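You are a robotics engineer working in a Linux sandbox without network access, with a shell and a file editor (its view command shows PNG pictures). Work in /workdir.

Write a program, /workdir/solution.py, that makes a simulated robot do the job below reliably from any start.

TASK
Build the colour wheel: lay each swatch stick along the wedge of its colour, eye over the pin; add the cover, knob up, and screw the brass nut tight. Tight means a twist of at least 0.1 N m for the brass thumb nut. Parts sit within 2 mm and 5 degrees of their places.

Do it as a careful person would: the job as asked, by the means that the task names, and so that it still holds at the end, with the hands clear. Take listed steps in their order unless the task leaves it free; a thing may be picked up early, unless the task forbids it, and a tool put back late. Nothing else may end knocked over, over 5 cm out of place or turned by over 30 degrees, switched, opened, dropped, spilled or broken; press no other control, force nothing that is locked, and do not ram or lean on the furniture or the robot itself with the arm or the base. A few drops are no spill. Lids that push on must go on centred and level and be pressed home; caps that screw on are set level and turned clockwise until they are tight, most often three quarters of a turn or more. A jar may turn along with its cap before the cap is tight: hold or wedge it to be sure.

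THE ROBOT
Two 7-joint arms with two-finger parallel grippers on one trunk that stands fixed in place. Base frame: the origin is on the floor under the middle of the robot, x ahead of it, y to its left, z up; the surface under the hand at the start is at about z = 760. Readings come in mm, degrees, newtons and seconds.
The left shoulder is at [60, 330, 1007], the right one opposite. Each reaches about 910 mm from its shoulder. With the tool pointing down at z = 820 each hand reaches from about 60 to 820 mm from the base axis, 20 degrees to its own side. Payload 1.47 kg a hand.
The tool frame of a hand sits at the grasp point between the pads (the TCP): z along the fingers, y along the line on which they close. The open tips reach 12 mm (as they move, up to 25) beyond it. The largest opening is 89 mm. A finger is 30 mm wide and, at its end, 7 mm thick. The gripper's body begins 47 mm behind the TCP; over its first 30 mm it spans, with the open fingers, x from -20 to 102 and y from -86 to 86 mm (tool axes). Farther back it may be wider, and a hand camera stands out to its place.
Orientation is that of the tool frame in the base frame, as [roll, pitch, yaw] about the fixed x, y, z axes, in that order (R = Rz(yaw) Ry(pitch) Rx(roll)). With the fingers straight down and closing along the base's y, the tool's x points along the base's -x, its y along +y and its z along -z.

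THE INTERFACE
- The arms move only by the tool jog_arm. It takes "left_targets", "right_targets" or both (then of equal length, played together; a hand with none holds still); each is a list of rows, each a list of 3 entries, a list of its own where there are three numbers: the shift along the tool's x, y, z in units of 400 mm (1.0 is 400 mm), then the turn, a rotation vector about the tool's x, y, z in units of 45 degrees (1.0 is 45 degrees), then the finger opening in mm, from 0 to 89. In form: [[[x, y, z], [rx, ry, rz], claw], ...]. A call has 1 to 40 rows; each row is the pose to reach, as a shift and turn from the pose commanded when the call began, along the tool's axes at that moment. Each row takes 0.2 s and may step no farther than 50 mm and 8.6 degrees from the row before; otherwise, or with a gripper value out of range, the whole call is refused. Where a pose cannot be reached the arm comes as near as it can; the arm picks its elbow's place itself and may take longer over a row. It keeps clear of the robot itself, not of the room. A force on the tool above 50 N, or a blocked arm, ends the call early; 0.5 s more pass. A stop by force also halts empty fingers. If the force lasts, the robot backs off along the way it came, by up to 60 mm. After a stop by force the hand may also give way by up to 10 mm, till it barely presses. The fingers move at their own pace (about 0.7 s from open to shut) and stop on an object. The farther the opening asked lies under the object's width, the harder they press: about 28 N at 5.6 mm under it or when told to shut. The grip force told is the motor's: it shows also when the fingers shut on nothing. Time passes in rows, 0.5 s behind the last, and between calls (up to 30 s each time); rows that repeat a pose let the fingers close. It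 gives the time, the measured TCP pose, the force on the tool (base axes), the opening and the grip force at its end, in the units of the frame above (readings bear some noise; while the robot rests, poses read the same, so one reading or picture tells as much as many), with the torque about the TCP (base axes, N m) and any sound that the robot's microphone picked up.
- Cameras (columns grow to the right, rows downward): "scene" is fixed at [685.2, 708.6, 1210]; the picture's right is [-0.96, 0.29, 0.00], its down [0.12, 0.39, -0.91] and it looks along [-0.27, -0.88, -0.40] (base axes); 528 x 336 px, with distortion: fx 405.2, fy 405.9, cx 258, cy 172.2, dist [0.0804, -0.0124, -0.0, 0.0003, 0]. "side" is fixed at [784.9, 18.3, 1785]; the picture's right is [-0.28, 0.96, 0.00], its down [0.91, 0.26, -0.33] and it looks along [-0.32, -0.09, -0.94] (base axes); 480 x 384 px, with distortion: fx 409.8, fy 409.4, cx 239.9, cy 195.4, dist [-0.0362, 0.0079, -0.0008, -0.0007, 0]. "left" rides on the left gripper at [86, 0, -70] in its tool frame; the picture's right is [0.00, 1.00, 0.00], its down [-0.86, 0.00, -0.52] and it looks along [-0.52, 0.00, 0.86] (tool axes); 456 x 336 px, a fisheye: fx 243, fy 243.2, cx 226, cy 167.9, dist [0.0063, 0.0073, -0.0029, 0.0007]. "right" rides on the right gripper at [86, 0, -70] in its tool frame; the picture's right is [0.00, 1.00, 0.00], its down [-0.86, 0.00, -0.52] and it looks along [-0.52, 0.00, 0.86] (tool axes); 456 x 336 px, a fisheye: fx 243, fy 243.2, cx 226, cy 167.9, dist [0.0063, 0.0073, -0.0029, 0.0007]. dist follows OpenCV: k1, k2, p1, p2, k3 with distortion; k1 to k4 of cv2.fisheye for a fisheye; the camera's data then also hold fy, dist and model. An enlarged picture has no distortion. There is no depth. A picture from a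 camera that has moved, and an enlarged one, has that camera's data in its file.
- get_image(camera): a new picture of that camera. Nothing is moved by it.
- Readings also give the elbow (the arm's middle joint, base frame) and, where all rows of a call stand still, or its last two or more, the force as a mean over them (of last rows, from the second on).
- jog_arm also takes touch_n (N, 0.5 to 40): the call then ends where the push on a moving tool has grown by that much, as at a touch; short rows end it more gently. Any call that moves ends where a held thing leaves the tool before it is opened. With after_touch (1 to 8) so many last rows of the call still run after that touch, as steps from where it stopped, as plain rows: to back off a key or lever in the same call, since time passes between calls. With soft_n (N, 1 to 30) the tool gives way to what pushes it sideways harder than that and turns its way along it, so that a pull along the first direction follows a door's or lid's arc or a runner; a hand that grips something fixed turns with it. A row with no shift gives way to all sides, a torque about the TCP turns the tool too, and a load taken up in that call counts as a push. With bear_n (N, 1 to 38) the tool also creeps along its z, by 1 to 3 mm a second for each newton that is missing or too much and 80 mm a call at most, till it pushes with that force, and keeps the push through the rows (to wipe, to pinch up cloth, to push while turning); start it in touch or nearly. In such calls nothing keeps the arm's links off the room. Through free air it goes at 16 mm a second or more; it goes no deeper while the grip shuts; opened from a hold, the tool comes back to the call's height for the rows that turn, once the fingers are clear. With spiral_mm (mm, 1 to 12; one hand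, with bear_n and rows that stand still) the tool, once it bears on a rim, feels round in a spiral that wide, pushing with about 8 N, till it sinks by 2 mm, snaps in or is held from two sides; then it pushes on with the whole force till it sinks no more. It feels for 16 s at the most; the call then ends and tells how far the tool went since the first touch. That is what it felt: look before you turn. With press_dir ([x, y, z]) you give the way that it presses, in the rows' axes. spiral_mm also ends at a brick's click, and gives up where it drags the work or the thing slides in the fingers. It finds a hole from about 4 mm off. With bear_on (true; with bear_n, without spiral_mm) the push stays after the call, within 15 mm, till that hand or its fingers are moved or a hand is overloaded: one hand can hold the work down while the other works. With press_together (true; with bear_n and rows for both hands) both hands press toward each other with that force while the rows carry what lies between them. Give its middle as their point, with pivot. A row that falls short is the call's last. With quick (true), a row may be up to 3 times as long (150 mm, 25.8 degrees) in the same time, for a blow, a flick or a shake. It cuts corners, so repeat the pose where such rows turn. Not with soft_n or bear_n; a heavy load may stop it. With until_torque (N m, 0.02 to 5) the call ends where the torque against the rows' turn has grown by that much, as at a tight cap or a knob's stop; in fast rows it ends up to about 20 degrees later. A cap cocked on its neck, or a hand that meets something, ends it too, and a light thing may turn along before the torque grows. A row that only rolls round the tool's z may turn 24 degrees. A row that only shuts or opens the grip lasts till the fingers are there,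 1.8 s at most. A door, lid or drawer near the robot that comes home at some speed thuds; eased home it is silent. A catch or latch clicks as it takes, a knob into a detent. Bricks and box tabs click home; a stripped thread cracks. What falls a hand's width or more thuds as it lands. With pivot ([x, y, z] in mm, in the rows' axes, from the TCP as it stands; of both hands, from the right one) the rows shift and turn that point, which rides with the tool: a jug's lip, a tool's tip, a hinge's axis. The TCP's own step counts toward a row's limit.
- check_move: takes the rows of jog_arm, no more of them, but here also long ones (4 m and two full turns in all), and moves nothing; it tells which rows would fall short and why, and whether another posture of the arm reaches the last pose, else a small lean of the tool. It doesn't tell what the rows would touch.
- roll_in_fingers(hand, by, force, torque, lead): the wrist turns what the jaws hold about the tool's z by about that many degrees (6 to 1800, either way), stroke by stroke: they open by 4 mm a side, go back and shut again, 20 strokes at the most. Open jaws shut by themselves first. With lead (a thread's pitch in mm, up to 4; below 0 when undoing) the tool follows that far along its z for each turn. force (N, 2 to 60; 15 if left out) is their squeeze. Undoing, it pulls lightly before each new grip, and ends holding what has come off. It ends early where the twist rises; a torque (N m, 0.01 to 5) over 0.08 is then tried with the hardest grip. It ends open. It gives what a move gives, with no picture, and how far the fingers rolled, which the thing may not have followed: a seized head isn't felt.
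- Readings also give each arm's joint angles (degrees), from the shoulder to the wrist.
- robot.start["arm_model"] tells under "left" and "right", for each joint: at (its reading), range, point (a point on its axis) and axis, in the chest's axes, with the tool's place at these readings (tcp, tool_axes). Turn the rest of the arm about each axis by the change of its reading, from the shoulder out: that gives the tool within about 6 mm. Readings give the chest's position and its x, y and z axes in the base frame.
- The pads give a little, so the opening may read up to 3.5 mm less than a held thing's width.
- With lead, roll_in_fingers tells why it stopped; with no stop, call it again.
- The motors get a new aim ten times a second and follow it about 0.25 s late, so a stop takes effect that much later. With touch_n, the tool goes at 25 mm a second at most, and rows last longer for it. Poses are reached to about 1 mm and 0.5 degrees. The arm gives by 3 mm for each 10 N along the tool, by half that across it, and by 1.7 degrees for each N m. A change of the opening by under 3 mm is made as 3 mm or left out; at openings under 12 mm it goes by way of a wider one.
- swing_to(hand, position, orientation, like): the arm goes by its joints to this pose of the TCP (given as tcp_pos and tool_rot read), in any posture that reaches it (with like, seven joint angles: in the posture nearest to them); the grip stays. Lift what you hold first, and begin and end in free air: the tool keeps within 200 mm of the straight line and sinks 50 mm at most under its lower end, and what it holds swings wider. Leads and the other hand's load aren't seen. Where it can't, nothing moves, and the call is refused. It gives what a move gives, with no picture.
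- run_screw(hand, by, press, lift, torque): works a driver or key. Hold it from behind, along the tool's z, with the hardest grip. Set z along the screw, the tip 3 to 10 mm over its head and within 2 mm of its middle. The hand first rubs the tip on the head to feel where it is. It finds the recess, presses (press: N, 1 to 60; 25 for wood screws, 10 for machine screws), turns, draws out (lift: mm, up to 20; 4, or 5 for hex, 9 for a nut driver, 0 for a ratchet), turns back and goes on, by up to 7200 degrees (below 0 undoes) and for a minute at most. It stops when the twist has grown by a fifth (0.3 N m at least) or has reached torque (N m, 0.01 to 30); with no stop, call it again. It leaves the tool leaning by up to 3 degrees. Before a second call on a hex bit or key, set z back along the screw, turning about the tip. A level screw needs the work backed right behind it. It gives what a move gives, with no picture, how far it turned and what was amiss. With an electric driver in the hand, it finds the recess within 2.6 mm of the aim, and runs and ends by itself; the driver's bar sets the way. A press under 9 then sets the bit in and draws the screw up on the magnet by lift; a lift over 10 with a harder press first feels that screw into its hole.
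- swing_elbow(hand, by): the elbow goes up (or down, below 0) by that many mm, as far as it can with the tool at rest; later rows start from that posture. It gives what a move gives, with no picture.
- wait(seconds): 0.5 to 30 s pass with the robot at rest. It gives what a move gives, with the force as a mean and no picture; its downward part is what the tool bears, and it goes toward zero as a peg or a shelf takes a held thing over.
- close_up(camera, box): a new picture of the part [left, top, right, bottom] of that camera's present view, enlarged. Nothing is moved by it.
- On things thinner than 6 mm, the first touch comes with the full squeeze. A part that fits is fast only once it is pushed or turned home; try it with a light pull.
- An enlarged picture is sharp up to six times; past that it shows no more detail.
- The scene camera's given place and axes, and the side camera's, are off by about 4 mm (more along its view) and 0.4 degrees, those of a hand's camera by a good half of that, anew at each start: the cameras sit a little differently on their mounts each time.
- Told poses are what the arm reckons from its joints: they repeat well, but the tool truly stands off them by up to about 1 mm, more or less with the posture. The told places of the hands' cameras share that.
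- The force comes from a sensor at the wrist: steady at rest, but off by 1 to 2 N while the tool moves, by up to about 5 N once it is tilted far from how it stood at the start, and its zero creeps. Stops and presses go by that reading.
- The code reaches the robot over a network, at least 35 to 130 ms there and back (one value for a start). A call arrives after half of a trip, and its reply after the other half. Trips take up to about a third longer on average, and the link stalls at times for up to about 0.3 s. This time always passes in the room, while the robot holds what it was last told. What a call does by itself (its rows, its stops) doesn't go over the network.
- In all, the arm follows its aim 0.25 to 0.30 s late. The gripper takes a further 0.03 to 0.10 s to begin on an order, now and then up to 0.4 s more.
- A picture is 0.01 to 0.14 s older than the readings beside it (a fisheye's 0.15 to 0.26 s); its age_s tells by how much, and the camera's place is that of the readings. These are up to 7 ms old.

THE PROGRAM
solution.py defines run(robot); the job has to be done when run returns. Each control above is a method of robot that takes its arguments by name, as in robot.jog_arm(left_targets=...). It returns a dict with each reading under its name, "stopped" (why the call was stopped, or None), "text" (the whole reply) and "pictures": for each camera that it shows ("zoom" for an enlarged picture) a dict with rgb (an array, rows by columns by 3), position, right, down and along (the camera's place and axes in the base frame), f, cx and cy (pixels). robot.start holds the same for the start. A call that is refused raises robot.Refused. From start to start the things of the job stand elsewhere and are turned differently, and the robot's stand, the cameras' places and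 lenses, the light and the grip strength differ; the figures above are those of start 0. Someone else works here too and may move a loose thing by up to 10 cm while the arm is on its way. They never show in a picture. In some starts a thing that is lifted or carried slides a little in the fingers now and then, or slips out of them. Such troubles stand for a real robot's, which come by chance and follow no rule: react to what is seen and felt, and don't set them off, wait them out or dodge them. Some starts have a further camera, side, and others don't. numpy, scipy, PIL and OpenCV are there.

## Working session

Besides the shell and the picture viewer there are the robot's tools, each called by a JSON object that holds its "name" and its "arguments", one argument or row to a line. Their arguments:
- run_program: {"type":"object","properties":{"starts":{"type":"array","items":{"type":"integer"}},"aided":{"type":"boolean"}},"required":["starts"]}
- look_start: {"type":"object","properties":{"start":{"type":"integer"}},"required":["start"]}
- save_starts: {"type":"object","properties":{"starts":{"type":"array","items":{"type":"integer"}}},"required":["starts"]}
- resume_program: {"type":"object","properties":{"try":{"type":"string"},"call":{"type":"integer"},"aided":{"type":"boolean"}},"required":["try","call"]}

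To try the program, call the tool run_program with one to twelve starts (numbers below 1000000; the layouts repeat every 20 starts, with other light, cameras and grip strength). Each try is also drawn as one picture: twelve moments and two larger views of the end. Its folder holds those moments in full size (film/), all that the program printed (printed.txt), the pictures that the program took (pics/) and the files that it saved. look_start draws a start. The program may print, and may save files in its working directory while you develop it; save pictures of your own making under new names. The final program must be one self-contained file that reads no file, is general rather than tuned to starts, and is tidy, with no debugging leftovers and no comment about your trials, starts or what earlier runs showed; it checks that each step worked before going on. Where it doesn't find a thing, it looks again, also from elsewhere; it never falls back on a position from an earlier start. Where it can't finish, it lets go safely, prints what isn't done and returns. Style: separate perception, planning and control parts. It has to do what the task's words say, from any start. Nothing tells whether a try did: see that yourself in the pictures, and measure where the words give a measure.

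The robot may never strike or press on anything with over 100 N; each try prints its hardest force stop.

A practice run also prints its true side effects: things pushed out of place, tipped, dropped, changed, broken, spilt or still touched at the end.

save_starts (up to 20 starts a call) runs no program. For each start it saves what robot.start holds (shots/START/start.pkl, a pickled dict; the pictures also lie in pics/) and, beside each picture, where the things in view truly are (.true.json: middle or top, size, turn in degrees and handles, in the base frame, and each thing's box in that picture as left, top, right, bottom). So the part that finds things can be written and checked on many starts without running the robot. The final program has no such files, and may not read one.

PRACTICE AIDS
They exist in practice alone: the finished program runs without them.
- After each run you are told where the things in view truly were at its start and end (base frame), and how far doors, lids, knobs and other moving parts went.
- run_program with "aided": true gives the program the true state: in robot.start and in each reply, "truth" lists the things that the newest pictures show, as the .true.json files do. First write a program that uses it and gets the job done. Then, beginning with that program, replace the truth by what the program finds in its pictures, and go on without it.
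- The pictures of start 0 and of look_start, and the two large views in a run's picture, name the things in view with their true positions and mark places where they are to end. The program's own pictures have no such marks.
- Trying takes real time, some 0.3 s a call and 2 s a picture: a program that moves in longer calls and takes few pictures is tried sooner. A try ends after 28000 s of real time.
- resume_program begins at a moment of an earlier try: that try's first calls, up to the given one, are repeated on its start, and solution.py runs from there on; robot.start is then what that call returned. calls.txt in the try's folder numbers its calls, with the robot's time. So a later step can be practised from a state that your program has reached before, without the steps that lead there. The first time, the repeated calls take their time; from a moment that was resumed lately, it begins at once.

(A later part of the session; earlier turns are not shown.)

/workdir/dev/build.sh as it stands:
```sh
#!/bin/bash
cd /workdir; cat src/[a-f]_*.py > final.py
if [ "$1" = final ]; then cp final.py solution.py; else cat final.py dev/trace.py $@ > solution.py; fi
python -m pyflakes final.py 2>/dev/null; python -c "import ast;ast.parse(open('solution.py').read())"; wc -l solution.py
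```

```bash
cd /workdir && sed -n 1,330p src/f_*.py
```

```text
# ======================================================================================
# The job
# ======================================================================================

@dataclass(eq=False)
class LooseStick:
    """A stick that is not yet in its place, with the colours that its head has shown."""
    pose: np.ndarray
    shades: list = field(default_factory=list)

    @property
    def middle(self):
        return apply(self.pose, STICK.middle)

    def note_colour(self, view, pose):
        shade = head_colour(view, pose)
        if shade is not None:
            self.shades.append(shade)


class Scene:
    """What is known about the table and how far the work has come."""

    def __init__(self):
        self.wide_views, self.close_views = [], []
        self.wheel, self.first_heading = None, None
        self.sticks, self.rail_places = [], []
        self.laid, self.cover_on, self.nut_on, self.tight = set(), False, False, False
        self.handled = set()

    def missing(self):
        return [colour for colour in COLOURS if colour not in self.laid]

    def undone(self):
        steps = [(f"the {colour} stick is not laid", colour in self.laid) for colour in COLOURS]
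        steps += [("the cover is not on", self.cover_on), ("the nut is not tight", self.tight)]
        return [text for text, done in steps if not done]

    def see_wheel(self, view):
        """Updates the wheel's pose from a close view."""
        fit = fit_wheel(view, self.wheel) or find_wheel(view)
        if not fit or gap(fit.pose, self.wheel)[0] > 25:
            raise Setback("the wheel is not where it was")
        self.wheel = fit.pose
        return fit.pose

    def list_sticks(self):
        """Lists the loose sticks that the views show, those seen best first."""
        seats = [seat_of(self.wheel, colour) for colour in self.laid]
        sightings = [(fit, view) for view in self.wide_views + self.close_views for fit in find_sticks(view, seats)]
        self.sticks = []
        for fit, view in sorted(sightings, key=lambda sighting: -sighting[0].support):
            stick = next((stick for stick in self.sticks if same_stick(fit.pose, stick.pose)), LooseStick(fit.pose))
            stick.note_colour(view, fit.pose)
            if stick.shades and stick not in self.sticks:
                self.sticks.append(stick)

    def named_sticks(self):
        """The loose sticks by colour, and how sure each name is."""
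        if not self.sticks:
            return {}, {}
        named = name_sticks([stick.shades for stick in self.sticks], self.missing())
        return ({colour: self.sticks[index] for colour, (index, _) in named.items()},
                {colour: margin for colour, (_, margin) in named.items()})

    def is_stray(self, stick):
        """Whether a stick lies elsewhere than where one was laid out."""
        places = self.rail_places or [stick.pose]
        return not lies_on_rails(stick.pose) or all(max(gap(stick.pose, place)) > 5 for place in places)

    def is_on_wheel(self, points):
        return np.hypot(*apply(inverse(self.wheel), points).reshape(-1, 3)[:, :2].T).min() < HEADS_RADIUS

    def obstacles(self, but):
        """Points on the tops of the things that are known, but for one."""
        clouds = [apply(self.wheel, WHEEL_TOP)]
        clouds += [apply(seat_of(self.wheel, colour), STICK_TOP) for colour in self.laid]
        clouds += [apply(stick.pose, STICK_TOP) for stick in self.sticks if stick is not but]
        clouds += [apply(place, RAILS_TOP) for place in self.rail_places]
        if self.cover_on and but is not COVER:
            clouds.append(apply(self.wheel @ shift(z=STICK_THICKNESS), COVER_TOP))
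        return np.vstack(clouds)

    def room(self, vacated=()):
        return TableMap(self.wide_views).room(vacated)


class Job:
    """Looks, plans and acts, step by step; after a setback it takes stock and goes on from there."""
    SURVEYS = ({"left": [(660, 300), (660, 30)], "right": [(660, -200), (660, -480)]},
               {"left": [(560, 400), (560, 100), (730, 100), (730, 400)],
                "right": [(730, -450), (710, -150), (560, -150), (560, -450)]})
    PATIENCE = 6
    SURE_NAME = 45.0

    def __init__(self, robot):
        self.robot, self.scene = robot, Scene()
        self.arms = {side: Arm(robot, side) for side in SIDES}
        self.arm = self.arms["right"]
        self.way_back, self.last_seen, self.tried = None, None, []
        self.stalled = 0

    def run(self):
        fewest = len(self.scene.undone())
        while self.scene.undone() and self.stalled < self.PATIENCE:
            self.attempt(self.prepare, self.take_stock, self.clear_wheel, self.lay_sticks,
                         self.add_cover, self.add_nut, self.screw_nut)
            self.attempt(self.let_go)
            left = len(self.scene.undone())
            self.stalled, fewest = (0, left) if left < fewest else (self.stalled + 1, fewest)
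        self.attempt(self.arm.park)

    def attempt(self, *steps):
        try:
            for step in steps:
                step()
        except (Setback, self.robot.Refused) as setback:
            print(f"Setback: {setback}.")

    # ---- Hands -----------------------------------------------------------------------

    def prepare(self):
        """Brings the arms into an easy posture and measures their cameras' mounts."""
        if self.scene.wheel is None:
            for arm in self.arms.values():
                arm.unwind(parking_pose(arm.side))
        for side, x in itertools.product(SIDES, (820, 760, 680)):
            if not self.arms[side].calibrated:
                self.use(side).travel(viewing_pose(side, (x, SHOULDERS[side][1], TABLE_Z), 300, lean=35))
                self.arm.calibrate()

    def use(self, side):
        """Takes up one arm, which is empty, and puts the other out of its way."""
        if self.arm.side != side or self.arm.is_wound_up():
            self.arm.park()
        self.arm = self.arms[side]
        return self.arm

    def let_go(self):
        """Puts what the hand holds back where it was taken, opens the fingers and lifts the hand."""
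        arm, way_back, self.way_back = self.arm, self.way_back, None
        if way_back is not None:
            arm.set_fingers(arm.opening)
            above = shift(z=15) @ way_back
            if arm.width > 4 and not arm.move(*route(arm.side, arm.pose, above, CARRY_Z), pace=25):
                arm.lower(way_back, force=6)
            self.last_seen = np.r_[arm.fingertips[:2], BOARD_Z]
        if arm.opening < arm.width + 4:
            arm.set_fingers(min(arm.width + 12, 89))
        arm.move(raised_to(arm.pose, 870))

    # ---- Looking ---------------------------------------------------------------------

    def take_stock(self):
        """Finds the wheel, sees what is in place on it and lists the loose sticks."""
        scene = self.scene
        scene.wide_views, scene.close_views = [], []
        self.survey(self.SURVEYS[0])
        wheels = [fit for fit in map(find_wheel, scene.wide_views) if fit]
        if not wheels:
            self.survey(self.SURVEYS[1])
            wheels = [fit for fit in map(find_wheel, scene.wide_views) if fit]
        if not wheels:
            raise Setback("the wheel is not in sight")
        scene.wheel = max(wheels, key=lambda fit: fit.support * fit.count).pose
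        if scene.first_heading is None:
            scene.first_heading = heading(scene.wheel[:3, 0])
        if scene.handled:
            scene.close_views += self.inspect_wheel()
        if self.last_seen is not None:
            scene.close_views.append(self.look_at(self.last_seen, 110, 240, self.change_of_view()))
        if scene.missing() and not self.count_sticks():
            self.search_further()
            self.count_sticks()

    def change_of_view(self):
        """An offset for the camera that differs each time the work has not come on."""
        return 25 * min(self.stalled, 1) * direction(137.0 * self.stalled)

    def survey(self, places):
        for side in sorted(SIDES, key=lambda side: side != self.arm.side):
            for place in places[side]:
                self.use(side).travel(survey_pose(*(place + self.change_of_view()[:2])), opening=89)
                self.scene.wide_views.append(self.arm.look_wide())

    def search_further(self):
        """Looks over the table from more places, and closely all round where a thing was lost."""
        self.survey(self.SURVEYS[1])
        if self.last_seen is not None:
            for step in 80 * direction(np.arange(0, 360, 72) + 30.0 * self.stalled):
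                self.scene.close_views.append(self.look_at(self.last_seen + step, 110, 240))

    def look_at(self, point, radius, height, offset=(0, 0, 0), side=None):
        arm = self.use(side or nearest_side(point))
        arm.travel(viewing_pose(arm.side, point, height, 25, offset), opening=89, height=860)
        return arm.look(point, radius)

    def inspect_wheel(self):
        """Looks at the wheel from two sides and notes what is in place on it; gives the views."""
        scene, views, laid = self.scene, [], set()
        centre = scene.wheel[:3, 3]
        heights = {COVER: None, NUT: None}
        for across in (-30, 30):
            view = self.look_at(centre, 100, 230, across * sideways(centre) + self.change_of_view())
            wheel = scene.see_wheel(view)
            for kind in scene.handled & set(heights):
                heights[kind] = heights[kind] or height_on_post(view, wheel, kind)
            laid |= {colour for colour in COLOURS if is_seated(view, wheel, colour, bool(heights[COVER]))}
            views.append(view)
        scene.nut_on = scene.cover_on and bool(heights[NUT])
        if not scene.nut_on:
            scene.cover_on = bool(heights[COVER]) and heights[COVER] < STICK_THICKNESS + 2
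            scene.laid = laid - misnamed(views, scene.wheel, laid)
        return views

    def count_sticks(self):
        """Lists the loose sticks and measures those that have strayed; gives whether all are there."""
        scene = self.scene
        scene.list_sticks()
        sighted, scene.sticks = scene.sticks, []
        for stick in sighted:
            if len(scene.sticks) < len(scene.missing()) and (not scene.is_stray(stick) or self.measure_stick(stick)):
                if not any(same_stick(stick.pose, other.pose) for other in scene.sticks):
                    scene.sticks.append(stick)
        if not scene.handled:
            scene.rail_places = [stick.pose for stick in scene.sticks if lies_on_rails(stick.pose)]
        return len(scene.sticks) == len(scene.missing())

    def measure_stick(self, stick, side=None):
        """Measures a stick's pose and colour from both its sides; gives whether it is there."""
        views = [self.look_at(stick.middle, 62, 200, across * levelled(stick.pose)[:3, 1], side)
                 for across in (-55, 55)]
        fit = locate_stick(views, stick.pose)
        if fit:
            stick.pose = fit.pose
            for view in views:
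                stick.note_colour(view, fit.pose)
        return bool(fit)

    def find_round(self, kind):
        """Finds the cover or the nut, looking again as far as needed, and measures how it lies."""
        scene, known = self.scene, []
        for look_again in (lambda: None, self.take_stock, self.search_further):
            look_again()
            views = [view for view in scene.wide_views + scene.close_views if view not in known]
            places = sorted((place for view in views for place in round_candidates(view, kind)),
                            key=lambda place: -place[0])
            known, visited = known + views, []
            for _, middle in places:
                if len(visited) < 4 and all(np.linalg.norm(middle - other) > 15 for other in visited):
                    visited.append(middle)
                    fit = self.measure_round(kind, middle)
                    if fit:
                        return fit.pose
        raise Setback(f"the {kind.name} is not in sight")

    def measure_round(self, kind, middle):
        views = []
        for across in (-45, 45):
            views.append(self.look_at(middle, kind.radius + 22, 215, across * sideways(middle)))
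            fit = fit_round(views, kind, middle)
            if not fit:
                return None
        return fit

    # ---- Taking and setting down -----------------------------------------------------

    def hover(self, pick):
        self.use(pick.side).travel(shift(z=45) @ pick.tool, opening=pick.opening, height=CARRY_Z + 10)

    def take(self, kind, pick):
        """From above a part, shuts the fingers on it and lifts it; gives its pose in the hand."""
        arm = self.arm
        self.tried.append(pick.tool)
        self.scene.handled.add(kind)
        self.last_seen = apply(pick.part, kind.middle)
        if arm.lower(shift(z=30) @ pick.tool, pick.tool, force=4) > pick.margin:
            raise Setback(f"the fingers met something beside the {kind.name}")
        self.way_back = arm.pose
        arm.set_fingers(0)
        self.check_grip(kind)
        arm.go(raised_to(arm.pose, CARRY_Z), pace=15, rest=0)
        self.check_grip(kind)
        return inverse(self.way_back) @ pick.part

    def check_grip(self, kind):
        if not kind.least_width < self.arm.width < kind.width + 3:
            raise Setback(f"the {kind.name} is not in the fingers")

    def carry(self, tool):
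        self.arm.travel(raised_to(tool, CARRY_Z), height=CARRY_Z, pace=30)

    def line_up(self, kind, held, seat_on, clearance):
        """Steers the held part over its seat; gives the tool pose that seats it and its pose in the hand."""
        arm = self.arm
        for _ in range(6):
            self.check_grip(kind)
            part = arm.pose @ held
            view = arm.look(apply(part, (14, 0, 0)), 44) if kind is STICK else arm.look(part[:3, 3], 62)
            wheel = self.scene.see_wheel(view)
            fit = fit_held(view, kind, held)
            if not fit:
                raise Setback(f"the {kind.name} cannot be made out in the fingers")
            held = inverse(arm.pose) @ fit.pose
            seated = seat_on(wheel, fit.pose) @ inverse(held)
            hover = shift(z=clearance) @ seated
            if not in_reach(arm.side, seated, roll=125, slack=0) or tilt_of(seated @ turn("x", 180)) > 63:
                raise Setback(f"the {kind.name} has shifted too far in the fingers")
            distance, angle = gap(arm.pose @ held, hover @ held)
            if distance < 1.0 and angle < 1.5:
                return seated, held
            arm.go(shift(z=max(0.0, arm.pose[2, 3] - hover[2, 3])) @ hover, hover, pace=15)
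        raise Setback(f"the {kind.name} does not settle over its place")

    def release(self, opening):
        self.arm.set_fingers(opening)
        self.way_back, self.last_seen = None, self.arm.fingertips
        self.arm.go(shift(z=48) @ self.arm.pose, pace=15)

    def put_aside(self, kind, picks, takers):
        """Sets a part on the bare table, where it is out of the way and easy to take."""
        room_at = self.scene.room()
        plans = ((pick, aside_pose(kind, pick, takers, self.scene.wheel, room_at)) for pick in picks[:10])
        pick, tool = next(((pick, tool) for pick, tool in plans if tool is not None), (None, None))
        if pick is None:
            raise Setback(f"no hand can take the {kind.name} from where it lies")
        self.hover(pick)
        self.take(kind, pick)
```

```bash
cd /workdir && sed -n 331,600p src/f_*.py; cat dev/trace.py dev/inj.py dev/sum.sh dev/ed.py dev/shim.py
```

```text
        self.carry(tool)
        self.arm.lower(shift(z=-2) @ tool, force=4)
        self.release(pick.opening)
        self.take_stock()

    # ---- The wheel -------------------------------------------------------------------

    def move_wheel(self, target):
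        """Takes the wheel by its post, or by the nut on it, and sets it down as asked."""
        scene = self.scene
        width = NUT.width if scene.nut_on else 6.0
        pick = wheel_pick(levelled(scene.wheel), target, NUT_SEAT + 1.5 if scene.cover_on else 11.5, width)
        if not pick:
            raise Setback("the wheel is out of reach")
        self.hover(pick)
        arm = self.arm
        wheel = levelled(scene.see_wheel(arm.look(scene.wheel[:3, 3], 75)))
        if arm.lower(shift(z=30) @ wheel @ pick.grasp, wheel @ pick.grasp, force=5) > pick.margin:
            raise Setback("the fingers met something beside the post")
        arm.set_fingers(0)
        if abs(arm.width - width) > 3:
            raise Setback("the post is not in the fingers")
        motion = flat_pose((*target[:2, 3], wheel[2, 3]), heading(target[:3, 0])) @ inverse(wheel)
        start, end, lift = arm.pose, motion @ arm.pose, shift(z=0 if scene.nut_on else 5)
        arm.go(lift @ start, lift @ start, lift @ end, lift @ end, end, pace=4, swing=6)
        arm.set_fingers(pick.opening)
        arm.go(shift(z=55) @ arm.pose)
        scene.wheel = motion @ wheel
        scene.see_wheel(arm.look(scene.wheel[:3, 3], 75))

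    def turn_wheel(self, angle):
        self.move_wheel(levelled(self.scene.wheel) @ turn("z", np.clip(angle, -170, 170)))

    def bring_wheel(self, suits):
        """Slides the wheel to the nearest free place that suits; gives whether there was one."""
        self.take_stock()
        scene = self.scene
        vacated = [(scene.wheel[:3, 3], WHEEL_RADIUS + 11)]
        vacated += [(apply(seat_of(scene.wheel, colour), (u, 0, 0)), 17) for colour in scene.laid for u in (52, 66)]
        target = free_wheel_place(levelled(scene.wheel), scene.room(vacated), suits)
        if target is not None:
            self.move_wheel(target)
        return target is not None

    def bring_post_in_reach(self):
        if not (screwing_sides(self.scene.wheel, 4) or self.bring_wheel(lambda wheel: screwing_sides(wheel, 16))):
            raise Setback("there is no place for the wheel within reach")

    def clear_wheel(self):
        """Takes off a nut or cover that lies on the wheel while sticks are not in their places."""
        scene = self.scene
        for kind, top in ((NUT, disc(NUT_RADIUS, 0)), (COVER, COVER_TOP)):
            if scene.missing() and kind in scene.handled:
                part = self.find_round(kind)
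                if scene.is_on_wheel(apply(part, top)):
                    self.put_aside(kind, self.round_picks(kind, part), screwing_sides(scene.wheel) or SIDES)

    # ---- The sticks ------------------------------------------------------------------

    def lay_sticks(self):
        """Lays all sticks, leaves the wheel turned as it stood and checks the lot."""
        scene = self.scene
        if scene.cover_on and not scene.missing():
            return
        for _ in range(3 * len(scene.missing()) + 4):
            if scene.missing():
                self.work_on_sticks()
        if scene.missing():
            raise Setback("the sticks do not get laid")
        self.bring_post_in_reach()
        for _ in range(3):
            angle = wrap(scene.first_heading - heading(scene.wheel[:3, 0]))
            if abs(angle) > 10:
                self.turn_wheel(angle)
        self.inspect_wheel()
        if scene.missing():
            raise Setback("a stick has come out of its place")

    def work_on_sticks(self):
        """Takes the next step with the sticks: lays one, moves one aside or moves the wheel."""
        scene = self.scene
        sticks, _ = scene.named_sticks()
        if not sticks:
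            raise Setback("a stick is not in sight")
        for colour, stick in sticks.items():
            if is_at_seat(stick.pose, seat_of(scene.wheel, colour)):
                scene.sticks.remove(stick)
                return scene.laid.add(colour)
        in_the_way = {colour: stick for colour, stick in sticks.items()
                      if scene.is_stray(stick) and scene.is_on_wheel(apply(stick.pose, STICK_TOP))}
        picks = {colour: stick_picks(stick.pose, scene.obstacles(but=stick), self.tried)
                 for colour, stick in (in_the_way or sticks).items()}
        fitting = {colour: [pick for pick in ways if suits_seat(pick.grasp)] for colour, ways in picks.items()}
        choice = next_stick(scene.wheel, fitting, self.arm.side) if len(in_the_way) < 2 else None
        if choice:
            self.lay_stick(*choice)
        elif in_the_way or not self.present_wedges(fitting, sticks):
            ways = sorted(sum(picks.values(), []), key=lambda pick: pick.cost - 10 * pick.tool[2, 3])
            self.put_aside(STICK, ways, [nearest_side(scene.wheel[:3, 3])])

    def present_wedges(self, picks, sticks):
        """Slides or turns the wheel so that more sticks can be laid; gives whether it could."""
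        scene = self.scene
        waiting = {colour: ways for colour, ways in picks.items() if not scene.is_stray(sticks[colour])}
        if not wheel_suits(scene.wheel, waiting) and self.bring_wheel(lambda wheel: wheel_suits(wheel, waiting, 12)):
            return True
        angle = best_wheel_turn(levelled(scene.wheel), picks)
        if angle is not None:
            self.turn_wheel(angle)
        return angle is not None

    def reach_for_stick(self, colour, pick):
        """Brings the hand over a stick and makes sure of it; gives the corrected pick, or None to plan anew."""
        scene = self.scene
        stick = scene.named_sticks()[0][colour]
        if not scene.is_stray(stick):
            self.hover(pick)
            view = self.arm.look(stick.middle, 56)
            fit = fit_stick([view], stick.pose)
            if fit and fit.support > 0.78 and lies_on_rails(fit.pose) and max(gap(fit.pose, pick.part)) < 8:
                stick.note_colour(view, fit.pose)
                sticks, margins = scene.named_sticks()
                if sticks.get(colour) is stick and margins[colour] > self.SURE_NAME:
                    return replace(pick, part=fit.pose)
        if not self.measure_stick(stick, pick.side):
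            raise Setback("a stick is not where it was")
        if scene.named_sticks()[0].get(colour) is not stick or max(gap(stick.pose, pick.part)) > 3:
            return None
        pick = replace(pick, part=stick.pose)
        self.hover(pick)
        return pick

    def lay_stick(self, colour, pick):
        scene = self.scene
        pick = self.reach_for_stick(colour, pick)
        if not pick:
            return
        arm, held = self.arm, self.take(STICK, pick)
        self.carry(seat_of(scene.wheel, colour) @ inverse(held))
        for _ in range(3):
            seated, held = self.line_up(STICK, held, lambda wheel, part: seat_of(wheel, colour), clearance=10.5)
            arm.lower(shift(z=10) @ seated, shift(z=-0.5) @ seated, force=4)
            view = arm.look(apply(arm.pose @ held, (14, 0, 0)), 44)
            if is_seated(view, scene.see_wheel(view), colour):
                break
            arm.go(shift(z=16) @ seated, pace=10)
        else:
            raise Setback(f"the {colour} stick does not go over its pin")
        self.release(min(arm.width + 13, STICK.opening))
        view = arm.look(apply(seat_of(scene.wheel, colour), (22, 0, 0)), 58)
        if not is_seated(view, scene.see_wheel(view), colour):
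            raise Setback(f"the {colour} stick did not stay in its place")
        scene.sticks.remove(scene.named_sticks()[0][colour])
        scene.laid.add(colour)

    # ---- The cover and the nut -------------------------------------------------------

    def round_picks(self, kind, part):
        room_at = self.scene.room([(apply(part, kind.middle), kind.radius + 4)])
        return round_picks(kind, part, self.scene.obstacles(but=kind), room_at, self.tried)

    def choose_round_pick(self, kind, part, height):
        """A way to take the cover or the nut to the post; where there is none, the part is moved first."""
        scene = self.scene
        for _ in range(3):
            if scene.missing() or (kind is NUT and not scene.cover_on):
                raise Setback(f"the wheel is not ready for the {kind.name}")
            picks = self.round_picks(kind, part)
            for pick in picks:
                target = post_target(pick, levelled(scene.wheel) @ shift(z=height))
                if target is not None:
                    return pick, target
            self.put_aside(kind, picks, screwing_sides(scene.wheel, 4))
            part = self.find_round(kind)
        raise Setback(f"no hand can bring the {kind.name} to the wheel")

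    def fetch_round(self, kind, part, height):
        """Takes the cover or the nut and brings it over the post; gives its pose in the hand."""
        pick, target = self.choose_round_pick(kind, part, height)
        self.hover(pick)
        view = self.arm.look(apply(pick.part, kind.middle), kind.radius + 12)
        fit = fit_part(kind.edges, [view], pick.part, (4, 4, 1, 1, 1, 0.01))
        if fit.support < 0.5:
            raise Setback(f"the {kind.name} is not where it was")
        held = self.take(kind, replace(pick, part=fit.pose))
        self.carry(shift(z=POST_HEIGHT + 5 - height) @ target @ inverse(held))
        return held

    def set_on_post(self, kind, height, clearance, force, short):
        """Lowers the cover or the nut onto the post; gives the height at which it is then seen, if level."""
        self.bring_post_in_reach()
        part = self.find_round(kind)
        if kind is NUT and post_height(self.scene.wheel, part) is not None:
            return post_height(self.scene.wheel, part)
        held, arm = self.fetch_round(kind, part, height), self.arm
        for _ in range(3):
            seated, held = self.line_up(
                kind, held, lambda wheel, part: upright_on(wheel @ shift(z=height), part), clearance)
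            if arm.lower(shift(z=clearance - 1) @ seated, shift(z=-1) @ seated, force=force) < short:
                self.release(kind.opening)
                return self.see_on_post(kind)
            arm.go(shift(z=clearance + 1) @ seated, pace=10)
        raise Setback(f"the {kind.name} does not go on the post")

    def see_on_post(self, kind):
        view = self.arm.look(self.scene.wheel[:3, 3], 70)
        return height_on_post(view, self.scene.see_wheel(view), kind)

    def add_cover(self):
        if not self.scene.cover_on:
            height = self.set_on_post(COVER, STICK_THICKNESS, clearance=32, force=7, short=18)
            if height is None or height > STICK_THICKNESS + 2:
                raise Setback("the cover does not lie on the sticks")
            self.scene.cover_on = True

    def add_nut(self):
        if not self.scene.nut_on:
            if self.set_on_post(NUT, NUT_START, clearance=8, force=4, short=4) is None:
                raise Setback("the nut does not sit on the post")
            self.scene.nut_on = True

    def screw_nut(self):
        """Runs the nut down and tightens it, till the twist and its height both show that it is home."""
        self.bring_post_in_reach()
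        scene, twists = self.scene, [0.0]
        for _ in range(8):
            arm = self.use((screwing_sides(scene.wheel, 0) or SIDES)[0])
            yaw = outward(arm.side, scene.wheel[:3, 3]) - heading(scene.wheel[:3, 0])
            arm.travel(levelled(scene.wheel) @ round_grasp(66, yaw, 0, NUT.width), opening=NUT.opening, height=835)
            height = self.see_on_post(NUT)
            if height is None:
                raise Setback("the nut is not on the post")
            firm = twists[-1] >= FIRM_TWIST or min(twists[-2:]) >= LEAST_TWIST
            if firm and height < NUT_SEAT + 1.3:
                scene.tight = True
                return
            tool = levelled(scene.wheel) @ round_grasp(max(height, NUT_SEAT) + 3, yaw, 0, NUT.width)
            if arm.lower(shift(z=20) @ tool, tool, force=5) > 3:
                raise Setback("the fingers met something beside the nut")
            if firm:
                arm.roll(-400, lead=-NUT_PITCH)
                arm.set_fingers(NUT.opening)
                raise Setback("the nut has jammed short of its seat")
            if twists[-1] < 0.04:
                turns = (max(height, NUT_SEAT) - NUT_SEAT) / NUT_PITCH
                arm.roll(min(1080, 360 * turns + 250), lead=NUT_PITCH, torque=FIRM_TWIST)
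            twists.append(self.twist_nut())
        raise Setback("the nut does not come tight")

    def twist_nut(self):
        """Turns the nut on in small steps, by one stroke at most; gives the twist that it bore."""
        arm, twists = self.arm, [0.0, 0.0]
        arm.set_fingers(NUT.opening)
        arm.centre_wrist()
        unloaded = arm.torque[2]
        arm.set_fingers(0)
        self.check_grip(NUT)
        while len(twists) < 18 and np.mean(twists[-3:]) < FIRM_TWIST + 0.01:
            arm.go(arm.pose @ turn("z", 3), rest=0)
            twists.append(arm.torque[2] - unloaded)
        arm.set_fingers(NUT.opening)
        return np.convolve(twists, np.ones(3) / 3, "valid").max()


def run(robot):
    job = Job(robot)
    job.run()
    for text in job.scene.undone():
        print(f"Not done: {text}.")


# ---- development tracing (not part of the final program) ----
import pickle, time, traceback
_LOG = []
_T = {}
_J = {}
def _P(*a): print(*[np.round(x, 2) if isinstance(x, (np.ndarray, float, np.floating)) else x for x in a], file=_F, flush=True)
_F = open('trace.txt', 'w')
class _Robot:
    def __init__(s, r): s.r = r; s.start = r.start; s.Refused = r.Refused; s.n = 0
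    def __getattr__(s, name):
        def call(**k):
            s.n += 1
            rep = getattr(s.r, name)(**k)
            if rep.get('truth'): _T.update({t['name']: t for t in rep['truth']})
            if name not in ('close_up', 'get_image'):
                ex = [l for l in rep['text'].split('\n') if l and not l.startswith(('left_', 'right_', 'chest', 'clock', 'left joints', 'right joints'))]
                ex = [l for l in ex if 'changed by as much' not in l]
                if ex: _P('   #%d' % s.n, name, ' | '.join(ex)[:300])
                for side in SIDES: _J.setdefault(side, []).append(rep[side + '_joint angles'])
            return rep
        return call
def _wrap(owner, name, show):
    f = owner[name] if isinstance(owner, dict) else getattr(owner, name)
    def g(*a, **k):
        r = f(*a, **k)
        try: show(r, *a, **k)
        except Exception as e: _P('trace error', name, repr(e))
        return r
    if isinstance(owner, dict): owner[name] = g
    else: setattr(owner, name, g)
def _enter(name, show=lambda *a, **k: '', owner=None):
    owner = owner or Job
    f = getattr(owner, name)
    def g(self, *a, **k):
        _P('#%d' % self.robot.n, name, show(*a, **k))
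        return f(self, *a, **k)
    setattr(owner, name, g)
def _keep(v, arm, *a):
    v.index = len(_LOG)
    _LOG.append(dict(call=arm.robot.n, side=arm.side, pic=dict(rgb=v.image.astype(np.uint8), f=v.focal, cx=v.centre[0], cy=v.centre[1]), tool=v.tool, mount=arm.mount, width=v.opening, truth=dict(_T), fits=[]))
def _fit(tag):
    def show(r, v, *a, **k):
        vs = v if isinstance(v, list) else [v]; v = vs[0]
        kind = next((x.name for x in a if isinstance(x, Kind)), tag)
        if r:
            for u in vs: _LOG[u.index]['fits'].append((kind, r.pose))
        if r and tag == 'held':
            d = untwist(inverse(v.tool @ a[1]) @ r.pose); _P('     v%d held' % v.index, 'sup', r.support, r.count, 'd', d)
        elif r and (v.is_close(r.pose[:3, 3]) or tag == 'wheel'): _P('     v%d' % v.index + '+' * (len(vs) - 1), kind, 'sup', r.support, r.count, r.pose[:3, 3], 'yaw', heading(r.pose[:3, 0]), 'tilt', tilt_of(r.pose))
        elif not r and (tag != 'stick' or len(vs) > 1 or not k): _P('     v%d' % v.index, kind, 'NONE')
    return show
_wrap(Arm, 'look', _keep); _wrap(Arm, 'look_wide', _keep)
_G = globals()
_wrap(_G, 'fit_wheel', _fit('wheel')); _wrap(_G, 'fit_stick', _fit('stick')); _wrap(_G, 'fit_held', _fit('held')); _wrap(_G, 'fit_round', _fit('round'))
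_wrap(_G, 'is_seated', lambda r, v, w, c, *a: _P('     v%d seated' % v.index, c, r) if v.scale(w[:3, 3]) > 2.9 else None)
_wrap(_G, 'calibrate_mount', lambda r, *a: _P('   mount', r[0][:3, 3], r[1]))
_wrap(_G, 'height_on_post', lambda r, v, w, kind: _P('     v%d height' % v.index, kind.name, r))
_wrap(_G, 'misnamed', lambda r, *a: r and _P('   MISNAMED', r))
_wrap(Arm, 'lower', lambda r, arm, *a, **k: _P('     lower left', r, 'F', arm.force))
_wrap(Arm, 'set_fingers', lambda r, arm, o: _P('     grip', arm.width, 'F', arm.force) if o == 0 else None)
def _sticks(r, job):
    s, m = job.scene.named_sticks()
    _P('   sticks', len(job.scene.sticks), r, {c: (*np.round(s[c].pose[:3, 3]).astype(int).tolist(), int(m[c])) for c in s})
_wrap(Job, 'count_sticks', _sticks)
_wrap(Job, 'inspect_wheel', lambda r, job: _P('   inspected: missing', job.scene.missing(), job.scene.cover_on, job.scene.nut_on))
_enter('lay_stick', lambda c, p: f'{c} {p.side} cost {p.cost:.0f}')
_enter('move_wheel', lambda t: f'{t[:2, 3].round()} {heading(t[:3, 0]):.0f}')
_enter('take', lambda k, p: f'{k.name} {p.side} lean {lean_of(p.grasp):.0f}/{lean_of(p.tool):.0f} facing {p.grasp[0, 0]:.1f} open {p.opening} tip {apply(p.grasp, (0, 0, 25)).round(1)}')
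_enter('put_aside', lambda k, p, t: f'{k.name} {len(p)} {t}')
_enter('unwind', lambda t: '', Arm)
for _n in ('take_stock', 'search_further', 'add_cover', 'add_nut', 'screw_nut', 'let_go', 'inspect_wheel', 'bring_wheel', 'measure_stick'): _enter(_n)
_wrap(Job, 'twist_nut', lambda r, job: _P('     twist', r, 'F', job.arm.force, _brief('brass thumb nut'), _brief('colour wheel base')))
def _brief(n):
    t = _T.get(n); return t and (t.get('centre'), t.get('yaw'), t.get('tilt'))
_wrap(Job, 'let_go', lambda r, job: _P('     hand', job.arm.side, job.arm.fingertips, job.arm.joints))
def _odd(r, job):
    if _T: _P('   truth odd', {n.split()[0 if 'swatch' in n else -1]: _brief(n) for n, t in _T.items() if ('swatch' in n or 'cover' in n or 'nut' in n or 'base' in n) and 'centre' in t and not ('swatch' in n and t['tilt'] < 2 and t['centre'][2] in (778, 782))})
_wrap(Job, 'take_stock', _odd)
_init = Setback.__init__
def _setback(self, text): _P('   SETBACK', text, [f.name for f in traceback.extract_stack()[:-1] if f.name not in ('g', 'run', 'attempt', '<module>')][-4:]); _init(self, text)
Setback.__init__ = _setback
Job.PATIENCE = 3
_run = run
def _finish(t0):
    for side, j in _J.items(): _P('joints', side, np.min(j, 0), np.max(j, 0))
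    _P('END real', time.time() - t0, 'cpu', time.process_time()); pickle.dump(_LOG, open('log.pkl', 'wb'))
def run(robot):
    t0 = time.time()
    try: _run(_Robot(robot))
    except Exception: traceback.print_exc(); traceback.print_exc(file=_F)
    finally: _finish(t0)

# ---- development only: drop things on purpose to practise the recovery ----
_take0, _carry0 = Job.take, Job.carry
_DROPS = dict(stick=[0.4, 5], cover=[1.0, 1], nut=[1.0, 1])
def _take(self, kind, pick):
    self._kind = kind.name; return _take0(self, kind, pick)
def _carry(self, tool):
    if not hasattr(self, '_rng'): self._rng = np.random.default_rng(int(self.robot.start['pictures']['left']['rgb'].sum()) + 1)
    rng, d = self._rng, _DROPS[self._kind]
    if d[1] > 0 and rng.random() < d[0]:
        d[1] -= 1; arm = self.arm
        path = path_through([arm.pose, *route(arm.side, arm.pose, raised_to(tool, CARRY_Z), CARRY_Z)], 30, 7.5)
        n = min(len(path), max(1, int(round(len(path) * rng.uniform(0.05, 1.15)))))
        arm.move(*path[:n], pace=31, swing=7.6, rest=0)
        arm.move(shift(z=6) @ arm.pose @ turn('y', -rng.uniform(0, 14)) @ turn('x', rng.uniform(-8, 8)), rest=0)
        ahead = shift(*(path[min(n + 1, len(path) - 1)][:3, 3] - path[n - 1][:3, 3])) @ arm.pose
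        arm.move(ahead, opening=45, pace=25); arm.set_fingers(0)
        _P('   INJECT drop', self._kind, n, len(path), arm.fingertips)
        raise Setback('dropped for practice')
    _carry0(self, tool)
Job.take, Job.carry = _take, _carry
Job.PATIENCE = 5
#!/bin/bash
# brief trace: odd events with some context
for d in runs/$1_start${2:-*}; do echo "== $d"; grep -E -B${3:-0} 'SETBACK|MISNAMED|INJECT|Error|put_aside|search_further|bring_wheel|stopped|fall short|out of reach|twist |trace error|END' $d/trace.txt | cut -c1-${4:-200} | head -${5:-30}; done
def sub(f,a,b):
    import glob
    f=glob.glob(f'/workdir/src/{f}_*.py')[0] if len(f)==1 else f
    s=open(f).read(); assert s.count(a)==1,(f,a,s.count(a)); open(f,'w').write(s.replace(a,b))

def _fresh(robot):
    pics = {}
    for c in ('left', 'right'):
        r = robot.get_image(camera=c); pics[c] = r['pictures'][c]
    st = dict(robot.start); st.update(robot.wait(seconds=0.5)); st['pictures'] = pics
    R = _Robot(robot); R.start = st
    return R
def _see(R, *names):
    R.get_image(camera='scene'); return [_brief(n) for n in names]
```

```bash
cd /workdir && nproc && free -g | head -2 && dev/build.sh
```

```text
2
               total        used        free      shared  buff/cache   available
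Mem:               3           0           3           0           0           3
1990 solution.py
```

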